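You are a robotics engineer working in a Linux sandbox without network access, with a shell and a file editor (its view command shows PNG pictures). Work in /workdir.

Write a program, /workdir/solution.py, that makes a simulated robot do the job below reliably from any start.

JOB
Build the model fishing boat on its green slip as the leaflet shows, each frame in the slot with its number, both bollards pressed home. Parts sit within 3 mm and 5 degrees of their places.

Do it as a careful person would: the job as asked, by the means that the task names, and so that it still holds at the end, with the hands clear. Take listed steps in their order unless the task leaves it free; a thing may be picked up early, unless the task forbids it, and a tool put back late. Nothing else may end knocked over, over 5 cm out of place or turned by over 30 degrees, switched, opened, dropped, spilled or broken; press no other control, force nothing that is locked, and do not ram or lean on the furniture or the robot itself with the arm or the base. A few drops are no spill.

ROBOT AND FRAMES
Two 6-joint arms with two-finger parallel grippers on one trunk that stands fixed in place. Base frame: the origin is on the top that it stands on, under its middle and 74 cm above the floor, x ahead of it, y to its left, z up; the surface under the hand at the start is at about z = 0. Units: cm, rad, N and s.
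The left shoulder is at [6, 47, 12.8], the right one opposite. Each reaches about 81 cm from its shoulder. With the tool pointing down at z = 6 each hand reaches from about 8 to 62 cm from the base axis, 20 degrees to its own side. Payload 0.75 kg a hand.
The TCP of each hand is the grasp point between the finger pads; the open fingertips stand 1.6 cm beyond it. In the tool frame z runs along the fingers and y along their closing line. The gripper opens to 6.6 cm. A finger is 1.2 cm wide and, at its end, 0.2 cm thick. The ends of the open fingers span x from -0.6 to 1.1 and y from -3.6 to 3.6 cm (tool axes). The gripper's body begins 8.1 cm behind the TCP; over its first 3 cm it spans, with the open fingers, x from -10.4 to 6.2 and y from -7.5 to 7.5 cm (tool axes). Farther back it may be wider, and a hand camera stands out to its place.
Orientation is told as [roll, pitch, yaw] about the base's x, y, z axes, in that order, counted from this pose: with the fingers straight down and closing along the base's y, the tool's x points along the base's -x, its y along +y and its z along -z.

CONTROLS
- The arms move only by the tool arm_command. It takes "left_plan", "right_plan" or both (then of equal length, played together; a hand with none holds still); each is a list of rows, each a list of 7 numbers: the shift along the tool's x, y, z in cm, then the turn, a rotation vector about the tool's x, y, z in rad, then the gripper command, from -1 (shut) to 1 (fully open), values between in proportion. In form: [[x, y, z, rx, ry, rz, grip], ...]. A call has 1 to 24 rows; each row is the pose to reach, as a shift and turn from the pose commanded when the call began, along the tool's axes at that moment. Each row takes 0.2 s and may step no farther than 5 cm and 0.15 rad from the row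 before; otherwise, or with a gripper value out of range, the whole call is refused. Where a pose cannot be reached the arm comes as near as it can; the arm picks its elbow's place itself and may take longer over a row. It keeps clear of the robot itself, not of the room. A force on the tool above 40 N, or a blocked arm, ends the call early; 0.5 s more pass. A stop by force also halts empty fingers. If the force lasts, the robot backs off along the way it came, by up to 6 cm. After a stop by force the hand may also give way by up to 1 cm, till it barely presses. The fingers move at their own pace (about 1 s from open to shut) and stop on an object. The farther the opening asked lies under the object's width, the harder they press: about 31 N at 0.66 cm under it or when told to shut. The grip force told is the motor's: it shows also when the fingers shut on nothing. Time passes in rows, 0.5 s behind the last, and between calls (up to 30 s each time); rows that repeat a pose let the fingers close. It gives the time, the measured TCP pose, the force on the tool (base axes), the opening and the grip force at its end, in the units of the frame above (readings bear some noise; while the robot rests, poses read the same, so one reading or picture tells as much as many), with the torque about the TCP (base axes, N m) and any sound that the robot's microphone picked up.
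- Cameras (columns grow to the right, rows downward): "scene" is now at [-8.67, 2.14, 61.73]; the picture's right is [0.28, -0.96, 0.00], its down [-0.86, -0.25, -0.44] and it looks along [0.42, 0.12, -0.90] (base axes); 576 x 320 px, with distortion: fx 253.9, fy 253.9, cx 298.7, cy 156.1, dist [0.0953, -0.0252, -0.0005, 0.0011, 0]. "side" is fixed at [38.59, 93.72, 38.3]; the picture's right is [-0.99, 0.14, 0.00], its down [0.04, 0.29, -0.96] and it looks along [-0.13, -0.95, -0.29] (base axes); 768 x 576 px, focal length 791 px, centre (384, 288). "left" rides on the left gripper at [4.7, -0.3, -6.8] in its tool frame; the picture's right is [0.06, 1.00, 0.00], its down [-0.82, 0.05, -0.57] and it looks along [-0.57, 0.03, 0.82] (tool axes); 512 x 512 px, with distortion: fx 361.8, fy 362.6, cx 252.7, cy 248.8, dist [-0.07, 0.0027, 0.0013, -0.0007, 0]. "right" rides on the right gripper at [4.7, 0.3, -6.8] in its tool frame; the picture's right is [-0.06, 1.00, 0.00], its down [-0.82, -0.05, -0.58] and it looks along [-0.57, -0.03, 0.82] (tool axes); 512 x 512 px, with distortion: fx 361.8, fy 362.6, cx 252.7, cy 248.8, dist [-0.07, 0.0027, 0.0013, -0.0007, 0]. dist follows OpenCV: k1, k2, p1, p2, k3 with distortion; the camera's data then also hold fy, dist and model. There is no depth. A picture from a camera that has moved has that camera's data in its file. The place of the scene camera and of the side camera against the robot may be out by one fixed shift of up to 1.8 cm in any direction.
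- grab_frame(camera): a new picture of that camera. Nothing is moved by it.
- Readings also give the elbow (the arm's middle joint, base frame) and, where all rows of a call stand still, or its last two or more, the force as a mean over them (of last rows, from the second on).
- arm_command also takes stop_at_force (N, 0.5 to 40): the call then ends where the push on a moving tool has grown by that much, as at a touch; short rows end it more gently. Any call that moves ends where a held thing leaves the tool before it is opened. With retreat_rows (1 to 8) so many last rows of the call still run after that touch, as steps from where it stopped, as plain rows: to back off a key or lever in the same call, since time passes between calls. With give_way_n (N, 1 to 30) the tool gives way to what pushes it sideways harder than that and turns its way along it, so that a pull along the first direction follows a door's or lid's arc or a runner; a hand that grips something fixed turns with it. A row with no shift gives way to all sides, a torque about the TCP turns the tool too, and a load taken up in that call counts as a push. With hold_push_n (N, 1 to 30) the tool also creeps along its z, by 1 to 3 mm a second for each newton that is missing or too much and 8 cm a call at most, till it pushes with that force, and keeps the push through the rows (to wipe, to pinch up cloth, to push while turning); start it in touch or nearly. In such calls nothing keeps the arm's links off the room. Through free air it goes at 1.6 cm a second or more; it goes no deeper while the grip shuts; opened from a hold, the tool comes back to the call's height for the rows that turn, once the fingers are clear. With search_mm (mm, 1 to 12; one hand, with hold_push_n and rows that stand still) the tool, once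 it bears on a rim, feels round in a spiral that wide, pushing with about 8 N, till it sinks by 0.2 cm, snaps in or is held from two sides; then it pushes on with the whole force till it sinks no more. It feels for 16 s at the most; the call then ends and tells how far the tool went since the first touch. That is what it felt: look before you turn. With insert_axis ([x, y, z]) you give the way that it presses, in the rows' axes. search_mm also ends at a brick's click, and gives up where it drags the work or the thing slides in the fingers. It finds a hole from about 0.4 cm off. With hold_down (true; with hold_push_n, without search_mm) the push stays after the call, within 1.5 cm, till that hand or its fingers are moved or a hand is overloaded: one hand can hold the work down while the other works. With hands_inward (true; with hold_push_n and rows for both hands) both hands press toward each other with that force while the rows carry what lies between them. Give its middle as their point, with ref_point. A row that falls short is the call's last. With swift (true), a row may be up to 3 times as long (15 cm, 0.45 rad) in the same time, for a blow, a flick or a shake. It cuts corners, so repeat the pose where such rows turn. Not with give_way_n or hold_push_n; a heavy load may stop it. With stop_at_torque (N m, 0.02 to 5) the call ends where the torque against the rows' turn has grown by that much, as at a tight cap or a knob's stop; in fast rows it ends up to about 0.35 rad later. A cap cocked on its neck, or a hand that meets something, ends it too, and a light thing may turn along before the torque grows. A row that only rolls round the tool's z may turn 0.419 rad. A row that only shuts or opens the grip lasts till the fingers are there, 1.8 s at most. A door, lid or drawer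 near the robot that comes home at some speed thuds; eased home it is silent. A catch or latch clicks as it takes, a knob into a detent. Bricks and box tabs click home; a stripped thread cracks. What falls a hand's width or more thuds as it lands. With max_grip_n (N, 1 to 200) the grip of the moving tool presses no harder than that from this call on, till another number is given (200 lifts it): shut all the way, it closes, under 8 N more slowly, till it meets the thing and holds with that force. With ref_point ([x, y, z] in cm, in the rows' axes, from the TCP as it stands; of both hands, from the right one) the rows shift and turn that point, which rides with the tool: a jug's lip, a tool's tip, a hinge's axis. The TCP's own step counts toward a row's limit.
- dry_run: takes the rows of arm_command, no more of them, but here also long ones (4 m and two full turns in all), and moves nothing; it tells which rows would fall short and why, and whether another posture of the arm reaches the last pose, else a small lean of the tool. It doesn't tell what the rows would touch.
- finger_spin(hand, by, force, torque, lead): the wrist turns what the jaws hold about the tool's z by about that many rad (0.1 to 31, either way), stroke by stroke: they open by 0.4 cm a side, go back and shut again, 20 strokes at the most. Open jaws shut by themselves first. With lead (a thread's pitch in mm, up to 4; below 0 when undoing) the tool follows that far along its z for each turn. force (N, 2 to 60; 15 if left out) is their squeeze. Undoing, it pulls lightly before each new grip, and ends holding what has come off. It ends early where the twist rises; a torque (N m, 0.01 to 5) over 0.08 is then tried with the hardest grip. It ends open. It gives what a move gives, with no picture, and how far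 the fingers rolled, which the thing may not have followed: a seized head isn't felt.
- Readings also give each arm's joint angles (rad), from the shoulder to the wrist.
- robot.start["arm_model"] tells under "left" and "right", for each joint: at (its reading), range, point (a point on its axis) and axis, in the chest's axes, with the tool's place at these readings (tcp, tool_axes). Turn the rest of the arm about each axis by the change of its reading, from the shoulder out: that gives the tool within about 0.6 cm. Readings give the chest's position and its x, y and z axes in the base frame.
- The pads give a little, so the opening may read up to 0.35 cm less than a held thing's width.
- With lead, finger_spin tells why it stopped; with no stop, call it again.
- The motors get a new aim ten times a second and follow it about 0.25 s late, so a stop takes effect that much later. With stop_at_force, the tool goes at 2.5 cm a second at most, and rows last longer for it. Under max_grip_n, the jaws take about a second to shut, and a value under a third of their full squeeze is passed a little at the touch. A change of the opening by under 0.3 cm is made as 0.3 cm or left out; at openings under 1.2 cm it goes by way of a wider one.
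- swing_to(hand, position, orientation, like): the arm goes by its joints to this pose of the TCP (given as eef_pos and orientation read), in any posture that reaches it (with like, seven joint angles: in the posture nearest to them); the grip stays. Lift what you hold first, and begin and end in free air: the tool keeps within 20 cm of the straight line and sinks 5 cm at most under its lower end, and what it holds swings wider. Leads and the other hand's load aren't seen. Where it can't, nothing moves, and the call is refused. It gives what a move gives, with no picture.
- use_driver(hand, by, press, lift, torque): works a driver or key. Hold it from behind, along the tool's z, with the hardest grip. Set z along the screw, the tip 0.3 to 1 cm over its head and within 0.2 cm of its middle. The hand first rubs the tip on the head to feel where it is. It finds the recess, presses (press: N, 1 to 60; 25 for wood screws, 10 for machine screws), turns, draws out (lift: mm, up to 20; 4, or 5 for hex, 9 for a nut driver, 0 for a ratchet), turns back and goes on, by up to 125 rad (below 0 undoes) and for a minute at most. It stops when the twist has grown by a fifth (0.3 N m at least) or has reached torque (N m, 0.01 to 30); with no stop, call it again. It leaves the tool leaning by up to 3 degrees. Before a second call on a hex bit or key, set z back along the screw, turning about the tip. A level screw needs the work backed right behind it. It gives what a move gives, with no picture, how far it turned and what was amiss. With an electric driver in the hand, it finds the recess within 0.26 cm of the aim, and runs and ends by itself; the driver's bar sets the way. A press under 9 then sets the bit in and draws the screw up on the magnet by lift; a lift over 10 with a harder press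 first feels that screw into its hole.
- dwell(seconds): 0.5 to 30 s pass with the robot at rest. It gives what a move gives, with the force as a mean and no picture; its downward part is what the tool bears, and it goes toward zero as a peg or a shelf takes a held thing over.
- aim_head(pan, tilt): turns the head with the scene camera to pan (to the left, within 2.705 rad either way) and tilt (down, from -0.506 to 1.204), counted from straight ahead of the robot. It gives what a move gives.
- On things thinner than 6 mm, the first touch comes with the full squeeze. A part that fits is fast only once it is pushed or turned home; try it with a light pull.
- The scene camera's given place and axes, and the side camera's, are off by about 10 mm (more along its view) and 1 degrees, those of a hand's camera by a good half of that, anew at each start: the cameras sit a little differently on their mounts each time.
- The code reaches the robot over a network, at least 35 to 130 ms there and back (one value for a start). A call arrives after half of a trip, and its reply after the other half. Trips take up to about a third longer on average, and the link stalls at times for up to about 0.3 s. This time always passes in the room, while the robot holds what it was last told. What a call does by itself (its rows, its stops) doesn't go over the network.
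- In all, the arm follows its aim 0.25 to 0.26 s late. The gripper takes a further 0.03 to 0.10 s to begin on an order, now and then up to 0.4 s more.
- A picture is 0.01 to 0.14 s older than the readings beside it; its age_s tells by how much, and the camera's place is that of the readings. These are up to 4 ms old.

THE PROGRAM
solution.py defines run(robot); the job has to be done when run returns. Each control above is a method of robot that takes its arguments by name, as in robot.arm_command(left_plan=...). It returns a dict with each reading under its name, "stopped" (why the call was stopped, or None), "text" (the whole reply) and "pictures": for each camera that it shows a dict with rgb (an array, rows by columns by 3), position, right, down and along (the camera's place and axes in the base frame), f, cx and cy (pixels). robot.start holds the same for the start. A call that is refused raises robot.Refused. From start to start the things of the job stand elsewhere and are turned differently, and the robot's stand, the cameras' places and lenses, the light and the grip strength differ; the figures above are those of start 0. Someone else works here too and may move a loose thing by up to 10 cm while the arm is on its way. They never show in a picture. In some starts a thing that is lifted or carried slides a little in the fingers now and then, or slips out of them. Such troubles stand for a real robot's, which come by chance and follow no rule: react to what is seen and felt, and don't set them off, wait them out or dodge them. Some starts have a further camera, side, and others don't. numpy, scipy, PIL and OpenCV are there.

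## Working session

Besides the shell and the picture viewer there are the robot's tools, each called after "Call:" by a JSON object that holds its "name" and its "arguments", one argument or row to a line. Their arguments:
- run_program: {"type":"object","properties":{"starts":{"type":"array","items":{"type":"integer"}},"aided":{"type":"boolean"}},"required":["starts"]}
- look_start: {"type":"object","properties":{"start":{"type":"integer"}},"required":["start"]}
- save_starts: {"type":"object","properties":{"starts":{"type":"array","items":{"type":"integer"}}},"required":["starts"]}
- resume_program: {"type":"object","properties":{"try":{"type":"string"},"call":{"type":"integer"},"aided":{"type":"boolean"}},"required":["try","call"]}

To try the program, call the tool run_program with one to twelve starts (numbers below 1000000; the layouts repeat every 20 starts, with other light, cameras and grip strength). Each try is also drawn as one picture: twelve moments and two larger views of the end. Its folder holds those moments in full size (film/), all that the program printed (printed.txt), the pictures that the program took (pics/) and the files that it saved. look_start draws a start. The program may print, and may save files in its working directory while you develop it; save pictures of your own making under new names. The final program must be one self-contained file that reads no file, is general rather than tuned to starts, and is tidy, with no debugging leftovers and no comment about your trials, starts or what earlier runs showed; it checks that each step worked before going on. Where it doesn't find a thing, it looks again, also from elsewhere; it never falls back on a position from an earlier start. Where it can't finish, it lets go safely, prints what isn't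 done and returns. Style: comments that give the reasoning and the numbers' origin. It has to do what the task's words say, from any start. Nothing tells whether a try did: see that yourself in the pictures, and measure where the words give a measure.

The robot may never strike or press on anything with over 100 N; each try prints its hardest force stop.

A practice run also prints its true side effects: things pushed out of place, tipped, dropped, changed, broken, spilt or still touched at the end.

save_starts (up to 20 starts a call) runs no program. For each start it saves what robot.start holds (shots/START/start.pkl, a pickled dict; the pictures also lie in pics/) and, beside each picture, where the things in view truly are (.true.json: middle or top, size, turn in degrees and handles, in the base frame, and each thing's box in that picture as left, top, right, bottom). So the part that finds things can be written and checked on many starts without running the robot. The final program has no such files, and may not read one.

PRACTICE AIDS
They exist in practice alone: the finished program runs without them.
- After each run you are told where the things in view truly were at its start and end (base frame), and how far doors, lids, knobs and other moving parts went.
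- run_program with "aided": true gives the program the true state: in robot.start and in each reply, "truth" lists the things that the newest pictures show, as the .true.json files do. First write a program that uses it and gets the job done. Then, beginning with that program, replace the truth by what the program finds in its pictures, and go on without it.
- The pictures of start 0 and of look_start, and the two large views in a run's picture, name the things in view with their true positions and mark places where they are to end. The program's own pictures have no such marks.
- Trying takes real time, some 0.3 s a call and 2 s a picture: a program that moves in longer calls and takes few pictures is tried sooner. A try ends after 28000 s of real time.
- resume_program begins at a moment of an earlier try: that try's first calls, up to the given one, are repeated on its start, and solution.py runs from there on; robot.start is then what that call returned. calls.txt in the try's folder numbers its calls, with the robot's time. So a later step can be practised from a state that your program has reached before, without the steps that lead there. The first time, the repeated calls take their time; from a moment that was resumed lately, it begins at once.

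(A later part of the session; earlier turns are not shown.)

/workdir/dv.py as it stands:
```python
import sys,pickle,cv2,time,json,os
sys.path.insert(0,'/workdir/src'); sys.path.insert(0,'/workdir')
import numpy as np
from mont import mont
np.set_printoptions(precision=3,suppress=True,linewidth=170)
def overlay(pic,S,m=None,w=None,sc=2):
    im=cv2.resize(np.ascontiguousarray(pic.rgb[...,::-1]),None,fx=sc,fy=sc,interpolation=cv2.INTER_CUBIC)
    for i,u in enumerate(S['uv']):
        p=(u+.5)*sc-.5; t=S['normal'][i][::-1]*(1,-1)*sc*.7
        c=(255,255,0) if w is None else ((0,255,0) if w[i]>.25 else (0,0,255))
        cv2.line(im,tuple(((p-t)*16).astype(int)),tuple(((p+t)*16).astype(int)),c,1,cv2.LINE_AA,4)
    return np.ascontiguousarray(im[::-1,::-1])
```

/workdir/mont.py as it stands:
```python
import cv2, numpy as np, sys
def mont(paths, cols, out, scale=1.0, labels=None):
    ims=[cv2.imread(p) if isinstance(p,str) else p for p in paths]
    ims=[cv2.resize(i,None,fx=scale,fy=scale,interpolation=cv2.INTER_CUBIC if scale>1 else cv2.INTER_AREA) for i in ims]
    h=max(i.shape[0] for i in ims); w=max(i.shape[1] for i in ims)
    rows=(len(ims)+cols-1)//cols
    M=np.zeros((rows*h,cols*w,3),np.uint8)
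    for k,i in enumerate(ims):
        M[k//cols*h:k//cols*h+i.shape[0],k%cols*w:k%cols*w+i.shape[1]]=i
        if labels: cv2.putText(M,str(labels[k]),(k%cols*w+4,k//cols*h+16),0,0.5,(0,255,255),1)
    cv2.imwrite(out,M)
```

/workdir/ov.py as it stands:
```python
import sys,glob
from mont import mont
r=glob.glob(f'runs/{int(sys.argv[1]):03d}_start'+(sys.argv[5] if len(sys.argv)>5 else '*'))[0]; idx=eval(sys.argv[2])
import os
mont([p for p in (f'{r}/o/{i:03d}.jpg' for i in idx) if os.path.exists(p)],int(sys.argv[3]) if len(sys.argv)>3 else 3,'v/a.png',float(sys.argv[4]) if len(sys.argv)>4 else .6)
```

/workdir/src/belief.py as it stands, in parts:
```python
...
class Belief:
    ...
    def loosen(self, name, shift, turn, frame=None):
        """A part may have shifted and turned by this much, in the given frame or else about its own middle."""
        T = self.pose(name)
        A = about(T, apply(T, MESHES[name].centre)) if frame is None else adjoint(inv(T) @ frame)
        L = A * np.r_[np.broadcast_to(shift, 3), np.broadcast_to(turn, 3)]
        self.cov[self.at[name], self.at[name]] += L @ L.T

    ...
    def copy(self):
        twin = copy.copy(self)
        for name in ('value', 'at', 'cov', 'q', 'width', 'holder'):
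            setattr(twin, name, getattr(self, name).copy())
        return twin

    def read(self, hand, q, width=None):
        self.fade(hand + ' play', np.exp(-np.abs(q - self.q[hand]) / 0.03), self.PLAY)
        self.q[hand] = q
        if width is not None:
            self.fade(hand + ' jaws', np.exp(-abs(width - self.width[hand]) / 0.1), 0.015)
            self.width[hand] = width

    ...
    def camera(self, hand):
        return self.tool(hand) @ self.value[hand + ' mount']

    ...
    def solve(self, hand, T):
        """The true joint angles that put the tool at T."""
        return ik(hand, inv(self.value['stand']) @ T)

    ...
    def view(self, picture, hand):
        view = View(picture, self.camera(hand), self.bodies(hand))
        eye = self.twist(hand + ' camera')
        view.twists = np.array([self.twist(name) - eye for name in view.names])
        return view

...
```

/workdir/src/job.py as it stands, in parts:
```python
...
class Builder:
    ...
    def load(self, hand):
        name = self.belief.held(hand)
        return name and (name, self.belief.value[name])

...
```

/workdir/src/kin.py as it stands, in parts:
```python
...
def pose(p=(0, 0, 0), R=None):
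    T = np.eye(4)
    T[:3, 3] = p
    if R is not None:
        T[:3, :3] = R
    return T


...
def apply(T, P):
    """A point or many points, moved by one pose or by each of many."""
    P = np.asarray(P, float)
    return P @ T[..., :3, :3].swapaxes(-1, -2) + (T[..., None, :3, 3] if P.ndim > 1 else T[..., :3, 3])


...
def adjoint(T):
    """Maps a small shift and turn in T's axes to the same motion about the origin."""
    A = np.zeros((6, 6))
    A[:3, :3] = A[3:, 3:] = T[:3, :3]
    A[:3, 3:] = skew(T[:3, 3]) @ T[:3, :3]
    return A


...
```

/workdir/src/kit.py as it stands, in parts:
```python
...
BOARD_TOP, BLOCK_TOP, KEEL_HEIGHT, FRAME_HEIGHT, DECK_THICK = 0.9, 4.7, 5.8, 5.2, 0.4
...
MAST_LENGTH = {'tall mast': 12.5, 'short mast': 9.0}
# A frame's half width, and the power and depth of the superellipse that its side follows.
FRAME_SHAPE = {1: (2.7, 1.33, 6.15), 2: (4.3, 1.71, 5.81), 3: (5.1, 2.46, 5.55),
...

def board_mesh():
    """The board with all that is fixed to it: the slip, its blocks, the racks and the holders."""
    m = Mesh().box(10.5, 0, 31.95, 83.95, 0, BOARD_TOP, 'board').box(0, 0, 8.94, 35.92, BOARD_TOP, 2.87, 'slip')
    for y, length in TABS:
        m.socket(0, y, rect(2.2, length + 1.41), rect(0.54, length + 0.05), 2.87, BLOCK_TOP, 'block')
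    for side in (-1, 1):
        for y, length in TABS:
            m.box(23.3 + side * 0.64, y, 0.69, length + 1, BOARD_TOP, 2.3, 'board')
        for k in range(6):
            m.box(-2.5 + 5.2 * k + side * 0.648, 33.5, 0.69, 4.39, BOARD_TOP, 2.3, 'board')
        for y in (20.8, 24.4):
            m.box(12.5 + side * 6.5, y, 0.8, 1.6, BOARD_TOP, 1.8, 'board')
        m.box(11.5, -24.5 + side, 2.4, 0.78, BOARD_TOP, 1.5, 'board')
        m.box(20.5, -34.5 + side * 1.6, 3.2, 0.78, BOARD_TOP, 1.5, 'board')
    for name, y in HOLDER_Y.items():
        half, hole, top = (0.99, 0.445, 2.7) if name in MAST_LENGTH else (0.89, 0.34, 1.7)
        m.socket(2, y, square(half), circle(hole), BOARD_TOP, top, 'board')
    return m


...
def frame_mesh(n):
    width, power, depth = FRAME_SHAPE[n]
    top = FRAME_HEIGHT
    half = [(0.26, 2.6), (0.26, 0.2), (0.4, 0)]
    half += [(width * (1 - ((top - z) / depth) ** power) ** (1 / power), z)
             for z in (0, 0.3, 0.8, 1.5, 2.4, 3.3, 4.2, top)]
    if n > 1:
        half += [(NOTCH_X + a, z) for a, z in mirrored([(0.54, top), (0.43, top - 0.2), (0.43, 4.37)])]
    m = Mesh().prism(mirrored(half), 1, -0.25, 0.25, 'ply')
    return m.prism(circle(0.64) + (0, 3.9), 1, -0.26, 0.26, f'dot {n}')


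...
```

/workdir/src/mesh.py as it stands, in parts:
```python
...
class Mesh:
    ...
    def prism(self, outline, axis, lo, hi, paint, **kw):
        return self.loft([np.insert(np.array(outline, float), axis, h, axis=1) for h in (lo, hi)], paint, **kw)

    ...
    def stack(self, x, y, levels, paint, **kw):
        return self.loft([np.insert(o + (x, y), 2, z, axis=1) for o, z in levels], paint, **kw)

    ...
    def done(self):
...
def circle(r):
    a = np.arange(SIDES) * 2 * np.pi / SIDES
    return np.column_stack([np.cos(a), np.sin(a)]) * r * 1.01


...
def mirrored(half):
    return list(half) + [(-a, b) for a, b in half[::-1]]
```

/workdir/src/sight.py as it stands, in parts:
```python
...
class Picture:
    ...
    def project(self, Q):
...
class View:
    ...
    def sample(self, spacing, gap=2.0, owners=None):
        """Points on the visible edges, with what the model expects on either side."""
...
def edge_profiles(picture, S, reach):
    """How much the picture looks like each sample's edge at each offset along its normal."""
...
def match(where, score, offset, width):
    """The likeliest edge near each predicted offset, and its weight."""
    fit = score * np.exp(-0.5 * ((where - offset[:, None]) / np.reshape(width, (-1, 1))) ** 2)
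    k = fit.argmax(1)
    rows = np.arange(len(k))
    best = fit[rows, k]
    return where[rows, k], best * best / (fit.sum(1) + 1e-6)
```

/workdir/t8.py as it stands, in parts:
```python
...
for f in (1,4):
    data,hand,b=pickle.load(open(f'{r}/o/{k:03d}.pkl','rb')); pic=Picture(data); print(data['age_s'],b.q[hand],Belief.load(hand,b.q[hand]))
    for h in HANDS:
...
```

```bash
cd /workdir; grep -v '^ *$' runs/016_start5/printed.txt | grep -v '^  \[' | grep -v 'SHOWN\|^width\|^at grasp' | cut -c1-110 | sed 's/      off//; s/\[\[/[/; s/\]\]/]/' | awk '{printf "%s%s", $0, (/^ \[/ ? " |" : "\n")}' | sed 's/, / /g' | head -c 9000; grep SHOWN runs/016_start5/printed.txt | tr '\n' ' '
```

```text
plan frame 6 left 0.75 put 0.39 [-1.4  0.   3.8] [ 0.26  0.   -0.97] [0.97 0.   0.26]
in hand [ 0.3 -0.   0.9] mm [-0.2  0.5 -0. ] deg
  sway 0.58
  sway 0.40
 [2.9 -0.2 58.3] [2.9 -0.3 58.3] [0.5 -1.7 3.9] | [1.2 -0.5 56.3] [1.2 -0.5 56.3] [0.9 1.0 1.3] | [0.1 0.7 57.1] [0.1 0.7 57.1] [-0.1 -1.5 3.8] | [0.1 -1.3 47.6] [0.1 -1.3 47.6] [1.2 -1.9 3.0] | [0.3 0.3 30.6] [0.3 0.3 30.5] [1.2 -1.0 3.4] | [-0.2 -0.0 19.4] [-0.2 -0.0 19.4] [0.6 -0.5 3.6] | [-0.3 0.0 0.3] [-0.3 -0.0 0.3] [-2.3 -0.1 12.9] |seated frame 6 [-0.7  0.2 -0.1] mm [0.3 0.7 0.2] deg [0.016 0.012 0.022 0.003 0.006 0.002]
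CHECKPOINT frame6 call 109
plan frame 5 left 0.74 put 0.4 [-1.4  0.   3.8] [ 0.26  0.   -0.97] [0.97 0.   0.26]
in hand [-0.1  0.1  0.8] mm [ 0.  -0.2 -0. ] deg
  sway 0.32
 [-0.3 -0.8 56.9] [-0.3 -0.8 56.9] [-0.4 1.7 1.4] | [-0.0 -1.1 48.5] [-0.0 -1.1 48.5] [-0.1 -0.6 4.2] | [-0.3 -1.3 31.1] [-0.3 -1.3 31.1] [-0.8 -1.8 4.2] | [0.9 0.2 32.2] [0.9 0.2 32.2] [1.3 -1.3 3.1] | [0.3 -0.1 20.7] [0.3 -0.0 20.7] [0.3 -0.6 3.5] | [-0.2 -0.1 0.8] [-0.2 -0.1 0.8] [-2.7 -0.5 12.3] |seated frame 5 [-0.8  0.2  0.1] mm [0.4 0.8 0. ] deg [0.016 0.011 0.022 0.003 0.005 0.002]
CHECKPOINT frame5 call 154
plan frame 4 left 0.75 put 0.41 [-1.4  0.   3.8] [ 0.26  0.   -0.97] [0.97 0.   0.26]
in hand [0.2 0.1 0. ] mm [ 0.3  0.4 -0.1] deg
  sway 0.32
 [0.4 -1.7 57.0] [0.4 -1.7 57.0] [-1.4 1.6 1.5] | [1.2 -0.6 57.1] [1.2 -0.6 57.1] [0.7 -6.5 2.8] | [-0.0 -0.1 56.9] [-0.0 -0.1 56.9] [1.1 -5.4 2.7] | [0.2 -0.2 45.8] [0.2 -0.2 45.6] [0.5 -0.5 2.0] | [-0.2 -0.3 28.8] [-0.2 -0.3 28.8] [-0.9 -1.7 3.1] | [-0.3 -0.5 24.3] [-0.3 -0.5 24.3] [-0.8 -2.2 8.3] | [0.4 0.2 30.0] [0.4 0.2 30.0] [0.7 -4.0 2.5] | [-0.3 0.9 20.4] [-0.3 0.8 20.4] [0.1 -0.2 2.8] | [-0.8 0.3 -0.7] [-0.8 0.2 -0.6] [-1.1 -0.2 6.9] |seated frame 4 [-1.   0.6 -0.4] mm [0.3 0.8 0.3] deg [0.016 0.013 0.03  0.003 0.007 0.002]
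CHECKPOINT frame4 call 204
plan frame 3 left 0.78 put 0.43 [-1.4  0.   3.8] [ 0.26  0.   -0.97] [0.97 0.   0.26]
in hand [-0.2  0.   0.6] mm [-0.7  0.1 -0.2] deg
  sway 0.32
 [0.4 -1.3 57.4] [0.4 -1.4 57.5] [1.1 -9.8 2.7] | [2.5 -0.0 59.2] [2.5 -0.1 59.2] [1.7 -6.7 2.5] | [1.3 -0.1 55.1] [1.3 -0.1 55.1] [1.4 -5.6 1.8] | [1.7 0.6 55.5] [1.7 0.5 55.4] [1.7 -7.0 2.8] | [0.9 0.5 56.8] [0.9 0.5 56.8] [0.8 -6.3 2.5] | [0.4 -0.5 47.7] [0.4 -0.6 47.7] [0.8 -5.1 2.4] | [-0.1 -1.5 32.3] [-0.1 -1.5 32.2] [0.1 3.5 4.0] | [-0.8 0.2 30.9] [-0.8 0.2 30.9] [0.4 -0.8 2.6] | [-0.7 0.4 18.8] [-0.7 0.4 18.8] [1.0 -2.6 2.3] | [-0.8 0.1 -0.5] [-0.8 0.0 -0.4] [-0.5 -3.8 10.4] |seated frame 3 [-0.8  0.3 -0.2] mm [0.5 0.8 0.5] deg [0.022 0.012 0.034 0.003 0.01  0.002]
CHECKPOINT frame3 call 256
plan frame 2 left 1.01 put 0.68 [-1.4  0.   3.8] [ 0.26  0.   -0.97] [0.97 0.   0.26]
in hand [0.4 0.  0.2] mm [-0.5  0.1 -0.3] deg
  sway 0.37
 [-0.3 -1.9 53.8] [-0.3 -1.9 53.8] [2.9 -19.9 4.1] | [0.9 -0.1 56.1] [0.9 -0.2 56.1] [3.5 -18.1 3.5] | [-0.5 -0.5 45.7] [-0.5 -0.5 45.8] [3.5 -18.9 1.9] | [0.4 -0.7 31.5] [0.4 -0.7 31.5] [3.1 -18.2 2.8] | [-0.0 0.0 23.4] [-0.0 -0.1 23.3] [0.9 -4.0 2.7] | [-0.8 0.3 -0.3] [-0.8 0.3 -0.2] [0.1 -1.1 3.7] |seated frame 2 [-0.8  0.6 -0.2] mm [ 0.4  0.7 -0.2] deg [0.022 0.013 0.034 0.003 0.01  0.002]
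CHECKPOINT frame2 call 300
plan frame 1 left 5.02 put inf [-1.4  0.   3.8] [ 0.5   0.   -0.87] [-0.87  0.   -0.5 ]
in hand [-0.4  0.2 -0.3] mm [ 0.7 -0.1  0.2] deg
plan frame 1 right 4.38 put 0.88 [1.4 0.  3.8] [-0.87  0.   -0.5 ] [-0.5   0.    0.87]
in hand [-0.6  0.1 -0.9] mm [-1.5  0.1 -1.1] deg
  sway 0.61
  sway 0.34
 [1.2 1.8 54.2] [1.2 1.7 54.2] [-0.7 -0.1 2.7] | [0.1 -0.4 56.3] [0.1 -0.4 56.3] [-0.4 0.7 3.3] | [-0.4 0.7 45.8] [-0.4 0.8 45.9] [-0.6 1.4 3.7] | [-0.4 -0.3 30.6] [-0.4 -0.2 30.6] [-0.4 0.8 3.8] | [-0.5 -0.6 20.5] [-0.5 -0.5 20.5] [-0.6 1.6 2.5] | [-0.8 -0.2 1.5] [-0.8 -0.2 1.6] [-1.4 1.8 8.7] |seated frame 1 [-0.5 -0.2  0.6] mm [-0.2  0.2  0.1] deg [0.022 0.015 0.03  0.005 0.007 0.003]
CHECKPOINT frame1 call 363
plan stringer 2 left 1.2 put 0.88 [0.  2.2 0.3] [ 0.  0. -1.] [-0.  1.  0.]
in hand [0.5 0.  0.4] mm [ 0.1  0.1 -0.1] deg
  sway 0.39
 [-0.7 -1.1 13.3] [-0.5 -1.1 13.6] [0.2 -1.3 2.4] | [-0.3 -0.5 13.4] [-1.0 -0.5 13.8] [0.4 -2.4 2.8] | [-0.2 0.2 2.6] [-0.6 0.2 3.7] [0.7 -0.6 4.1] | [0.6 -0.1 -0.8] [0.3 -0.1 -1.3] [-0.8 1.3 5.2] |seated stringer 2 [ 0.5  0.9 -0.4] mm [ 0.1 -0.8 -0.1] deg [0.013 0.066 0.026 0.005 0.015 0.002]
CHECKPOINT stringer2 call 404
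plan stringer 1 left 1.19 put 0.87 [0.  2.2 0.3] [ 0.  0. -1.] [-0.  1.  0.]
in hand [ 1.3  0.1 -0.1] mm [ 0.4 -0.8 -0. ] deg
  sway 0.40
 [0.1 -1.1 12.7] [-0.2 -1.1 13.4] [-0.1 -1.1 2.8] | [0.4 -1.0 12.6] [-0.1 -1.0 13.4] [1.9 -3.3 3.4] | [-0.1 0.7 1.6] [-0.7 0.7 1.3] [0.0 1.8 2.1] | [-0.5 0.6 -0.6] [-0.9 0.6 -1.4] [-0.3 0.2 5.3] |seated stringer 1 [-0.3  0.  -0.4] mm [-0.1  0.6  0.1] deg [0.011 0.021 0.025 0.003 0.008 0.002]
CHECKPOINT stringer1 call 445
plan deck right 0.72 put 0.35 [ 0.  -4.6  1. ] [ 0.  0. -1.] [1. 0. 0.]
in hand [-0.9  0.1  0.6] mm [ 0.   0.1 -0.1] deg
  sway 0.78
  sway 0.69
  sway 0.69
 [-0.7 0.3 20.9] [0.8 0.3 19.7] [-0.4 0.6 2.6] | [0.5 1.4 11.4] [0.7 1.4 9.2] [0.5 1.3 3.0] | [1.1 -0.2 18.4] [0.5 -0.2 18.6] [2.0 4.0 2.7] | [0.9 -0.7 17.1] [0.5 -0.7 17.2] [2.8 6.2 1.5] | [0.1 0.2 7.2] [-0.4 0.2 6.9] [-1.0 -4.4 0.5] | [-0.4 0.7 1.4] [-0.8 0.7 -0.4] [-0.8 0.4 6.5] |seated deck [-0.6  0.7  0.3] mm [ 0.2  0.6 -0. ] deg [0.043 0.066 0.08  0.009 0.018 0.004]
CHECKPOINT deck call 495
SHOWN frame 6 30 SHOWN frame 6 31 SHOWN frame 5 45 SHOWN frame 5 46 SHOWN frame 4 59 SHOWN frame 4 60 SHOWN frame 3 74 SHOWN frame 3 75 SHOWN frame 2 88 SHOWN frame 2 89 SHOWN frame 1 102 SHOWN frame 1 103 SHOWN stringer 2 120 SHOWN stringer 2 121 SHOWN stringer 1 132 SHOWN stringer 1 133 SHOWN deck 144 SHOWN deck 145 
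```

View /workdir/runs/016_start5/film.png

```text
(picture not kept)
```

```bash
cd /workdir && cat > t9.py <<'E'
import os; os.environ['OMP_NUM_THREADS']='1'
from dv import *
from dev import *
ims=[]
for n,k in ((1,102),(2,88),(3,74),(4,59),(5,45),(6,30)):
    data,hand,b=pickle.load(open(f'runs/016_start5/o/{k:03d}.pkl','rb')); pic=Picture(data); name=f'frame {n}'
    b.loosen(name,.1,.03); sup=b.see(pic,hand); C=inv(b.camera(hand))@b.pose(name); eye=inv(C)[:3,3]; y=.25*np.sign(eye[1]); sc=75
    x,z=np.meshgrid(np.arange(-5.8,5.8,1/sc),np.arange(5.6,-.4,-1/sc)); uv=pic.project(apply(C,np.stack([x,x*0+y,z],-1))).astype(np.float32)
    im=cv2.remap(pic.rgb[...,::-1].copy(),uv,None,cv2.INTER_CUBIC); V=MESHES[name].V; V=V[np.abs(V[:,1]-.25)<1e-6]
    for a,c in zip(V,np.roll(V,1,0)):
        for t in np.arange(0,1,.1/np.linalg.norm(a-c)): p=a+(c-a)*t; cv2.circle(im,(int((p[0]+5.8)*sc*16),int((5.6-p[2])*sc*16)),12,(255,0,0),-1,cv2.LINE_AA,4)
    ims.append(im); print(n,sup[name],eye)
mont(ims,2,'v/a.png')
E
python t9.py
```

```text
1 (np.float64(0.695), np.int64(200)) [ -0.027 -13.825   2.053]
2 (np.float64(0.7293233082706767), np.int64(133)) [ -0.257 -14.078   2.112]
3 (np.float64(0.5454545454545454), np.int64(165)) [  0.005 -14.291   2.268]
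4 (np.float64(0.7542372881355932), np.int64(118)) [ -0.144 -14.199   2.174]
5 (np.float64(0.9142857142857143), np.int64(105)) [ -0.201 -14.162   2.059]
6 (np.float64(0.6494845360824743), np.int64(97)) [ -0.359 -13.826   2.194]
```

View /workdir/v/a.png

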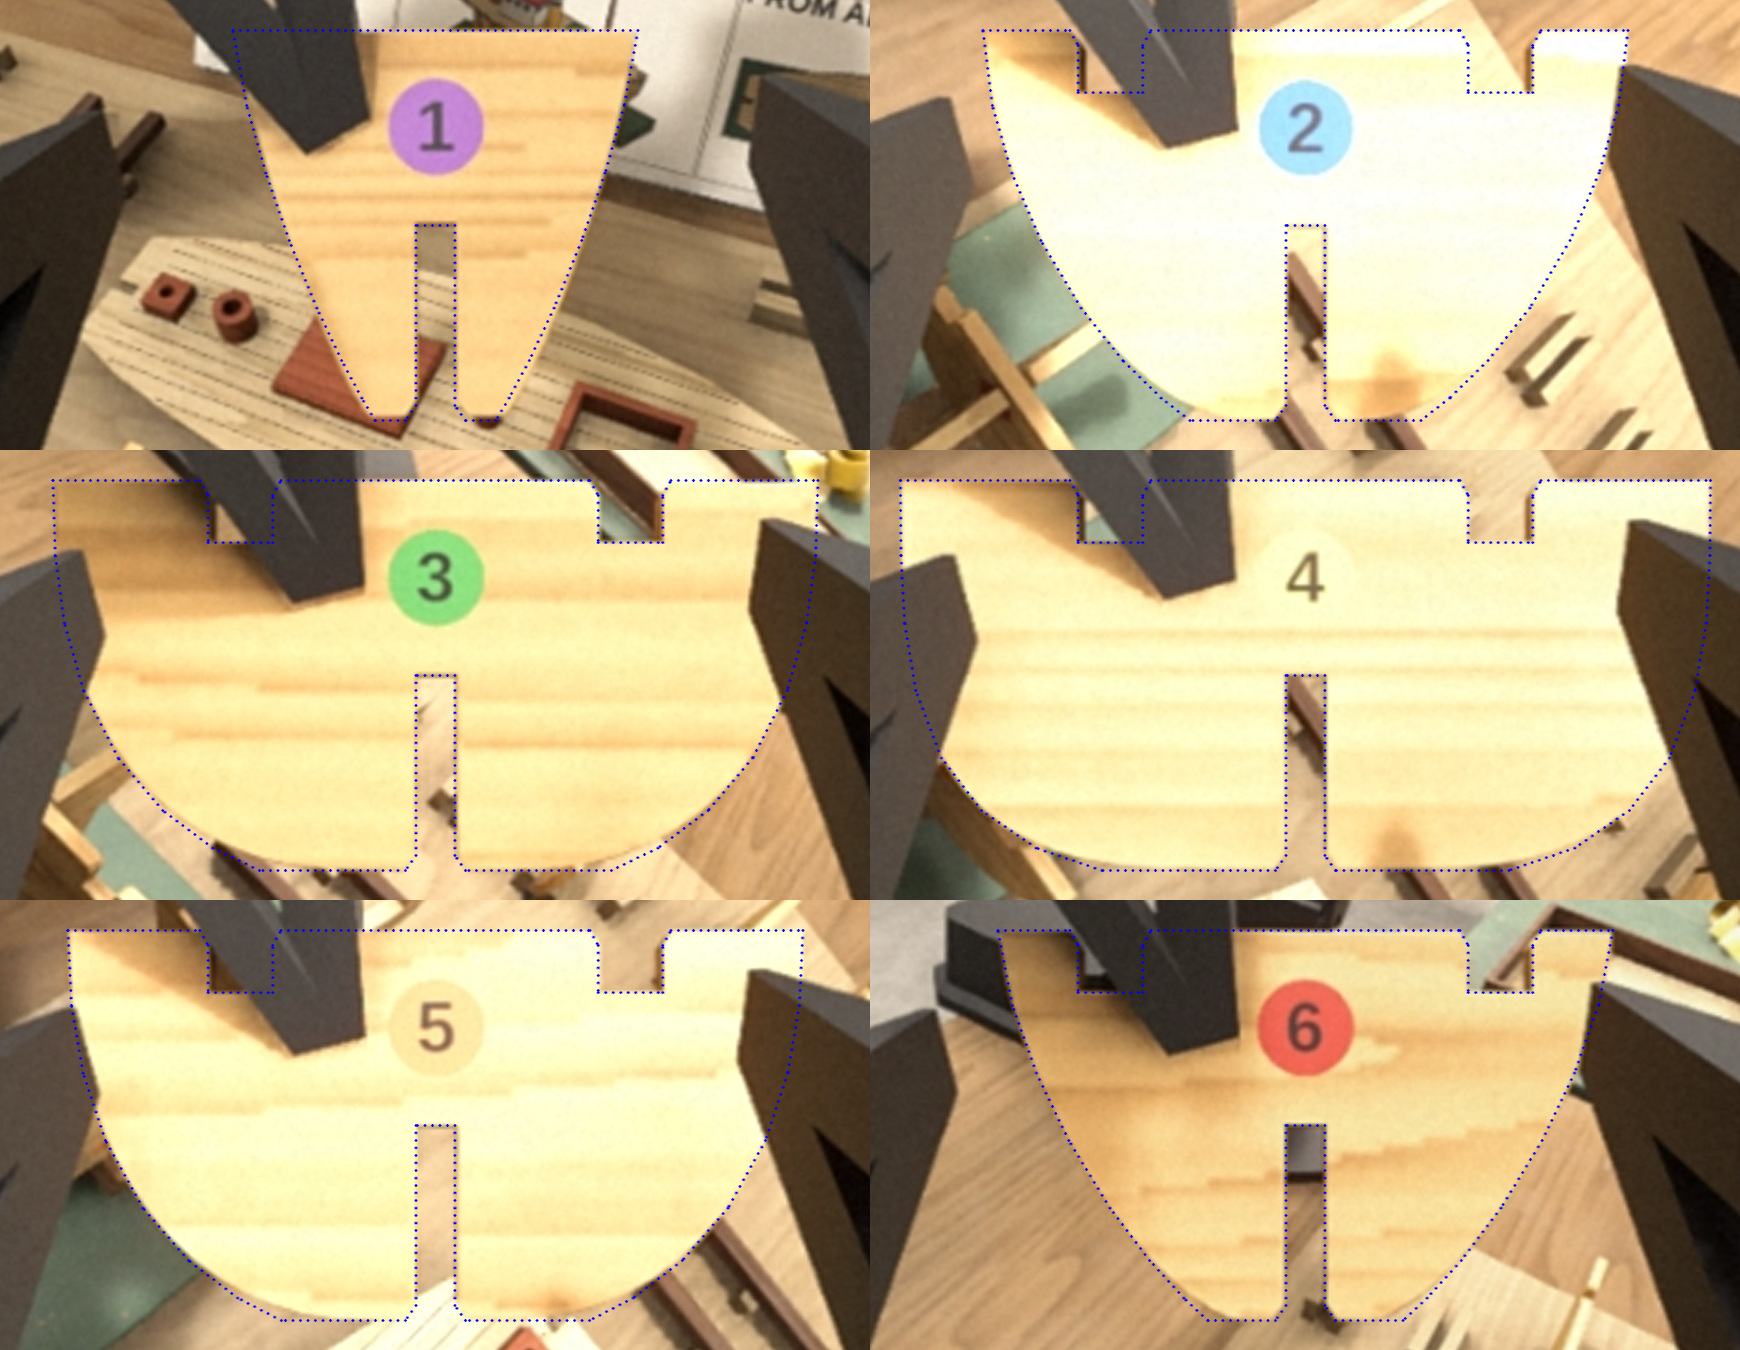

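```bash
cd /workdir && cat > shape.py <<'E'
"""fits a mesh's parameters to saved pictures; each picture gets its own pose"""
import os; os.environ['OMP_NUM_THREADS']='1'
from dv import *
from dev import *
def fit(name,make,p,files,prior=1.0,rounds=3,loose=(.1,.03),show=None,near=99):
    p=np.array(p,float); p0=p.copy(); shots=[pickle.load(open(f,'rb')) for f in files]
    for it in range(rounds):
        MESHES[name]=m=make(p).done(); dV=np.array([(make(p+d).done().V-m.V)/1e-4 for d in np.eye(len(p))*1e-4])
        H=np.diag(1/np.broadcast_to(prior,p.shape)**2.); g=H@(p0-p); res=[]; ims=[]
        for data,hand,b0 in shots:
            b=b0.copy(); pic=Picture(data)
            if name not in b.holder or np.linalg.norm(apply(inv(b.camera(hand))@b.pose(name),m.centre))>near: continue
            b.loosen(name,*loose); b.see(pic,hand); view=b.view(pic,hand)
            if name not in view.names: continue
            S=view.sample(2,owners=[view.names.index(name)])
            if len(S['P'])<30: continue
            where,score=edge_profiles(pic,S,8); r,w=match(where,score,np.zeros(len(score)),3.0 if it==0 else 1.5); w=w/(1+(r/(2 if it==0 else 1))**2)
            if (w>.25).mean()<.4: continue
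            D=(dV[:,S['ends'][:,0]]*(1-S['t'][:,None])+dV[:,S['ends'][:,1]]*S['t'][:,None])@b.pose(name)[:3,:3].T
            J=np.hstack([np.einsum('pni,ni->np',D,S['twist'][:,:3]),S['twist']@adjoint(pose(S['P'].mean(0)))])
            A=J.T*w@J/4; v=J.T@(w*r)/4; n=len(p); B=A[n:,n:]+np.diag(np.repeat((1/.03**2,1/.02**2),3))
            H+=A[:n,:n]-A[:n,n:]@np.linalg.solve(B,A[n:,:n]); g+=v[:n]-A[:n,n:]@np.linalg.solve(B,v[n:]); res.append((np.sqrt((w*r*r).sum()/w.sum()),(w>.25).mean()))
        p+=np.linalg.solve(H,g)
    print(name,p.round(3),'+-',np.sqrt(np.diag(np.linalg.inv(H))).round(3),'rms,share',np.mean(res,0).round(2),len(res)); return p
def pk(run,idx):
    import glob; r=glob.glob(f'runs/{run:03d}_start*')[0] if isinstance(run,int) else 'runs/'+run
    return [f'{r}/o/{k:03d}.pkl' for k in idx if os.path.exists(f'{r}/o/{k:03d}.pkl')]
E
cat > t10.py <<'E'
from shape import *
def make(n,p):
    width,foot,power,bulge=p; top=FRAME_HEIGHT
    half = [(0.26, 2.6), (0.26, 0.2), (0.4, 0)]
    half += [(foot+(width-foot) * (1 - (1 - z / top) ** power) ** bulge, z) for z in (0, 0.1, 0.4, 0.9, 1.6, 2.4, 3.3, 4.2, top)]
    if n > 1: half += [(NOTCH_X + a, z) for a, z in mirrored([(0.54, top), (0.43, top - 0.2), (0.43, 4.37)])]
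    m = Mesh().prism(mirrored(half), 1, -0.25, 0.25, 'ply')
    return m.prism(circle(0.64) + (0, 3.9), 1, -0.26, 0.26, f'dot {n}')
for n,k,p in ((1,102,(2.65,.7,1.3,.85)),(2,88,(4.3,1,1.7,.65)),(3,74,(5.1,1.2,2.4,.45)),(4,59,(5.4,1.4,3.2,.35)),(5,45,(4.9,1.1,2.2,.5)),(6,30,(4.1,.9,1.5,.7))):
    fit(f'frame {n}',lambda p:make(n,p),p,pk(16,range(k-1,k+(10 if n==1 else 6)))+(pk(14,range(30,35)) if n==6 else pk(13,range(47,56)) if n==1 else []),rounds=4)
E
python t10.py
```

```text
frame 1 [2.672 0.808 1.203 0.761] +- [0.008 0.027 0.032 0.031] rms,share [0.38 0.79] 20
frame 2 [4.282 0.928 1.702 0.59 ] +- [0.014 0.081 0.067 0.033] rms,share [0.39 0.79] 7
frame 3 [5.086 1.278 2.493 0.478] +- [0.014 0.142 0.115 0.035] rms,share [0.41 0.82] 7
frame 4 [5.391 1.774 3.438 0.425] +- [0.012 0.196 0.211 0.042] rms,share [0.38 0.75] 7
frame 5 [4.882 1.092 2.233 0.484] +- [0.014 0.141 0.093 0.035] rms,share [0.39 0.74] 7
frame 6 [4.104 0.905 1.457 0.661] +- [0.009 0.038 0.033 0.02 ] rms,share [0.39 0.83] 12
```

```bash
cd /workdir && sed -i 's/width,foot,power,bulge=p;/width,foot,power=p; bulge=1\/power;/; s/fit(f.frame {n}.,lambda p:make(n,p),p,/fit(f"frame {n}",lambda p:make(n,p),p[:3],/' t10.py && python t10.py
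```

```text
frame 1 [2.679 0.867 1.237] +- [0.008 0.013 0.01 ] rms,share [0.38 0.79] 20
frame 2 [4.29  0.931 1.703] +- [0.013 0.048 0.023] rms,share [0.39 0.8 ] 7
frame 3 [5.1   1.076 2.342] +- [0.013 0.095 0.045] rms,share [0.41 0.81] 7
frame 4 [5.399 1.238 3.053] +- [0.012 0.16  0.092] rms,share [0.39 0.75] 7
frame 5 [4.895 0.998 2.185] +- [0.013 0.085 0.038] rms,share [0.38 0.74] 7
frame 6 [4.105 0.932 1.482] +- [0.008 0.023 0.01 ] rms,share [0.38 0.83] 12
```

```bash
cd /workdir && python - <<'E'
s=open('src/kit.py').read()
i=s.index("# A frame's half width"); j=s.index('def board_mesh')
s=s[:i]+'''# A frame's half width, and the power of the superellipse that its side follows from a flat foot up.
FRAME_SHAPE = {1: (2.69, 1.23), 2: (4.3, 1.7), 3: (5.1, 2.4), 4: (5.4, 3.2), 5: (4.9, 2.2), 6: (4.1, 1.5)}


'''+s[j:]
i=s.index("    width, power, depth = FRAME"); j=s.index('    if n > 1:')
s=s[:i]+'''    width, power = FRAME_SHAPE[n]
    top, foot = FRAME_HEIGHT, 0.9
    half = [(0.26, 2.6), (0.26, 0.2), (0.4, 0)]
    half += [(foot + (width - foot) * (1 - (1 - z / top) ** power) ** (1 / power), z)
             for z in (0, 0.1, 0.4, 0.9, 1.6, 2.4, 3.3, 4.2, top)]
'''+s[j:]
open('src/kit.py','w').write(s)
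E
python ov.py 16 "[120,121,144,145,147,149,151,154,156]" 3 0.6; grep '^  \[1[45]' runs/016_start5/printed.txt | cut -c1-170
```

```text
  [140 l stringer 1] jump 0.4 tall mast:0.36/28
  [141 r deck] jump 1.3 keel:0.41/192 frame 1:0.46/52 frame 2:0.10/41
  [142 r deck] jump 0.8 keel:0.50/228 frame 1:0.30/40 frame 4:0.53/40 frame 2:0.42/40 frame 3:0.46/37
  [143 r deck] jump 0.9 keel:0.45/166 deck:0.77/572 frame 2:0.44/59
  [144 l show deck] jump 1.6 deck:1.00/148 stringer 2:0.40/43
  [145 l show deck] jump 0.9 deck:0.82/215
  [146 r deck] jump 0.5 deck:0.67/633
  [147 l deck] jump 0.5 deck:0.87/784 frame 2:0.52/25 stringer 2:0.39/28 left finger +:0.40/134 right finger -:0.44/57
  [148 l deck] jump 0.4 deck:0.92/744 frame 6:0.52/44 frame 5:0.42/43 stringer 2:0.47/94 right finger +:0.42/38 right finger -:0.34/68
  [149 l deck] jump 0.3 deck:0.86/670 frame 6:0.50/26 right finger +:0.55/44 right finger -:0.50/46
  [150 l deck] jump 0.2 deck:0.86/700 left finger +:0.36/134 right finger -:0.45/40
  [151 l deck] jump 0.1 deck:0.86/663 left finger +:0.41/135 right finger -:0.47/34
  [152 l deck] jump 0.2 deck:0.87/639 left finger +:0.45/135 right finger +:0.52/44 right finger -:0.55/33
  [153 l deck] jump 0.1 deck:0.87/633 left finger +:0.50/135
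  [154 l deck] jump 0.0 left finger +:0.49/134 right finger -:0.46/46
  [155 r deck] jump 0.4 
```

View /workdir/v/a.png

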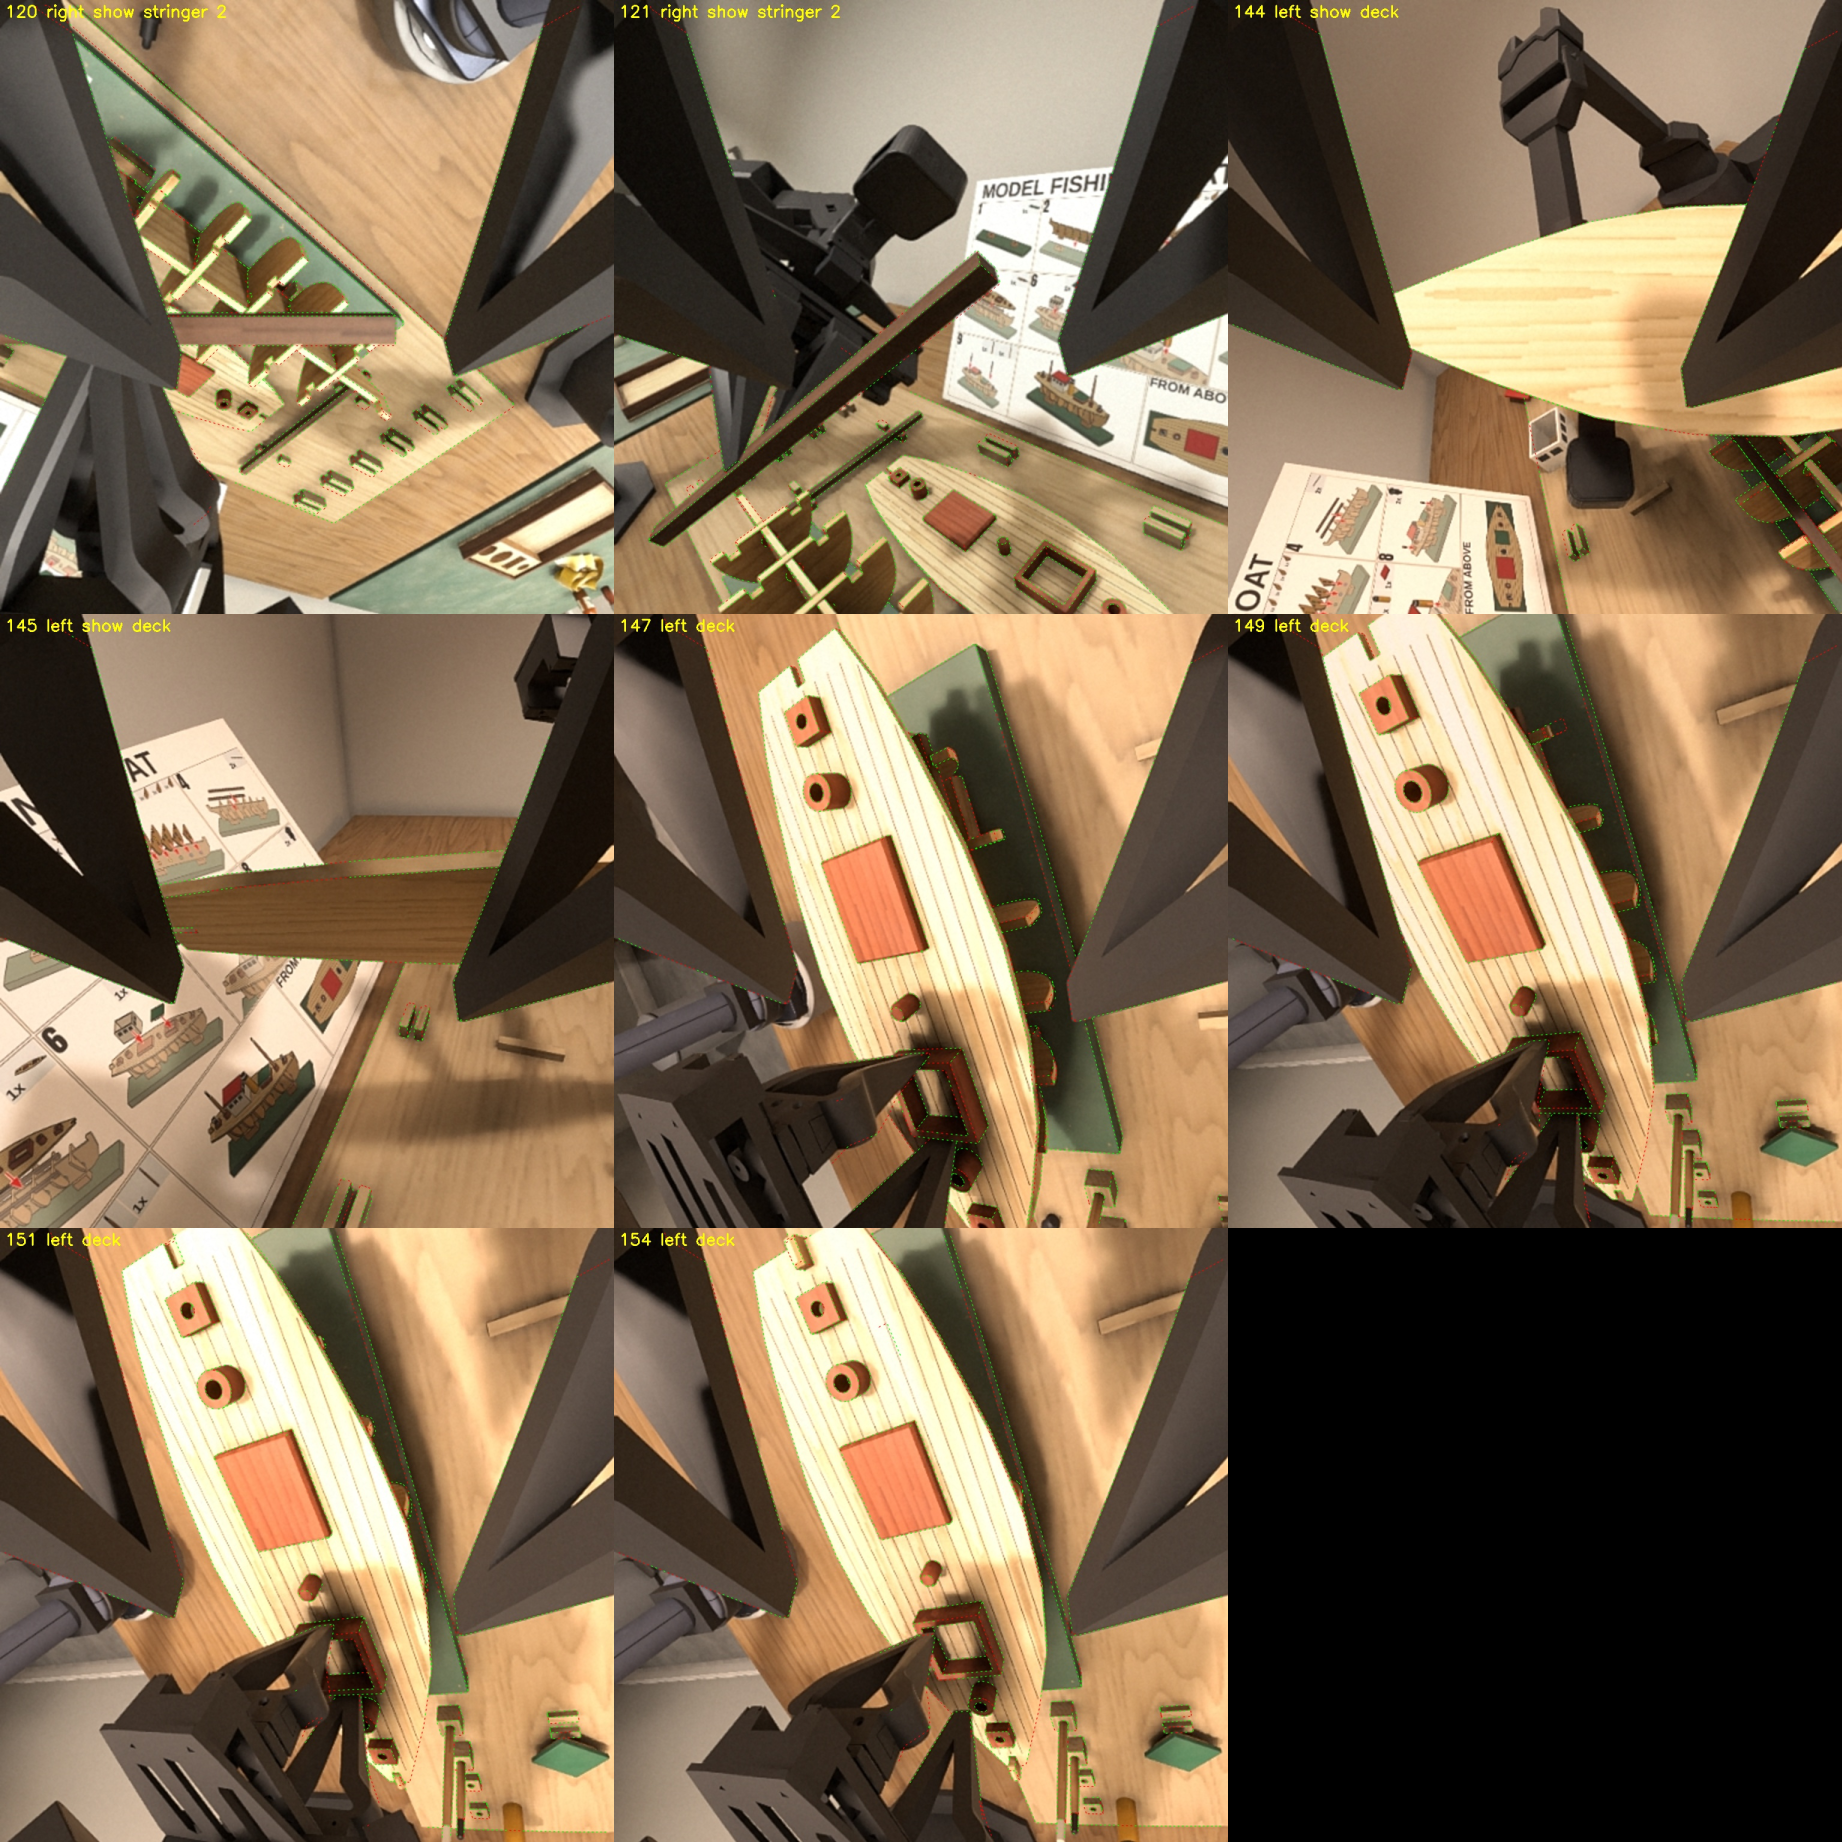

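```bash
cd /workdir && cat > t11.py <<'E'
from shape import *
ims=[]
for k in (145,146,154,155):
    data,hand,b=pickle.load(open(f'runs/016_start5/o/{k:03d}.pkl','rb')); pic=Picture(data); b.see(pic,hand); sc=20
    x,y=np.meshgrid(np.arange(4,24,1/sc),np.arange(18,-18,-1/sc)); uv=pic.project(apply(inv(b.camera(hand)),np.stack([x,y,x*0+1.8],-1))).astype(np.float32)
    im=cv2.remap(pic.rgb[...,::-1].copy(),uv,None,cv2.INTER_CUBIC)
    for gx in range(4,24,2):
        for gy in range(-18,18,2): cv2.circle(im,((gx-4)*sc,(18-gy)*sc),1,(255,0,0),-1)
    ims.append(im)
mont(ims,4,'v/a.png')
E
python t11.py
```

```text
(no output)
```

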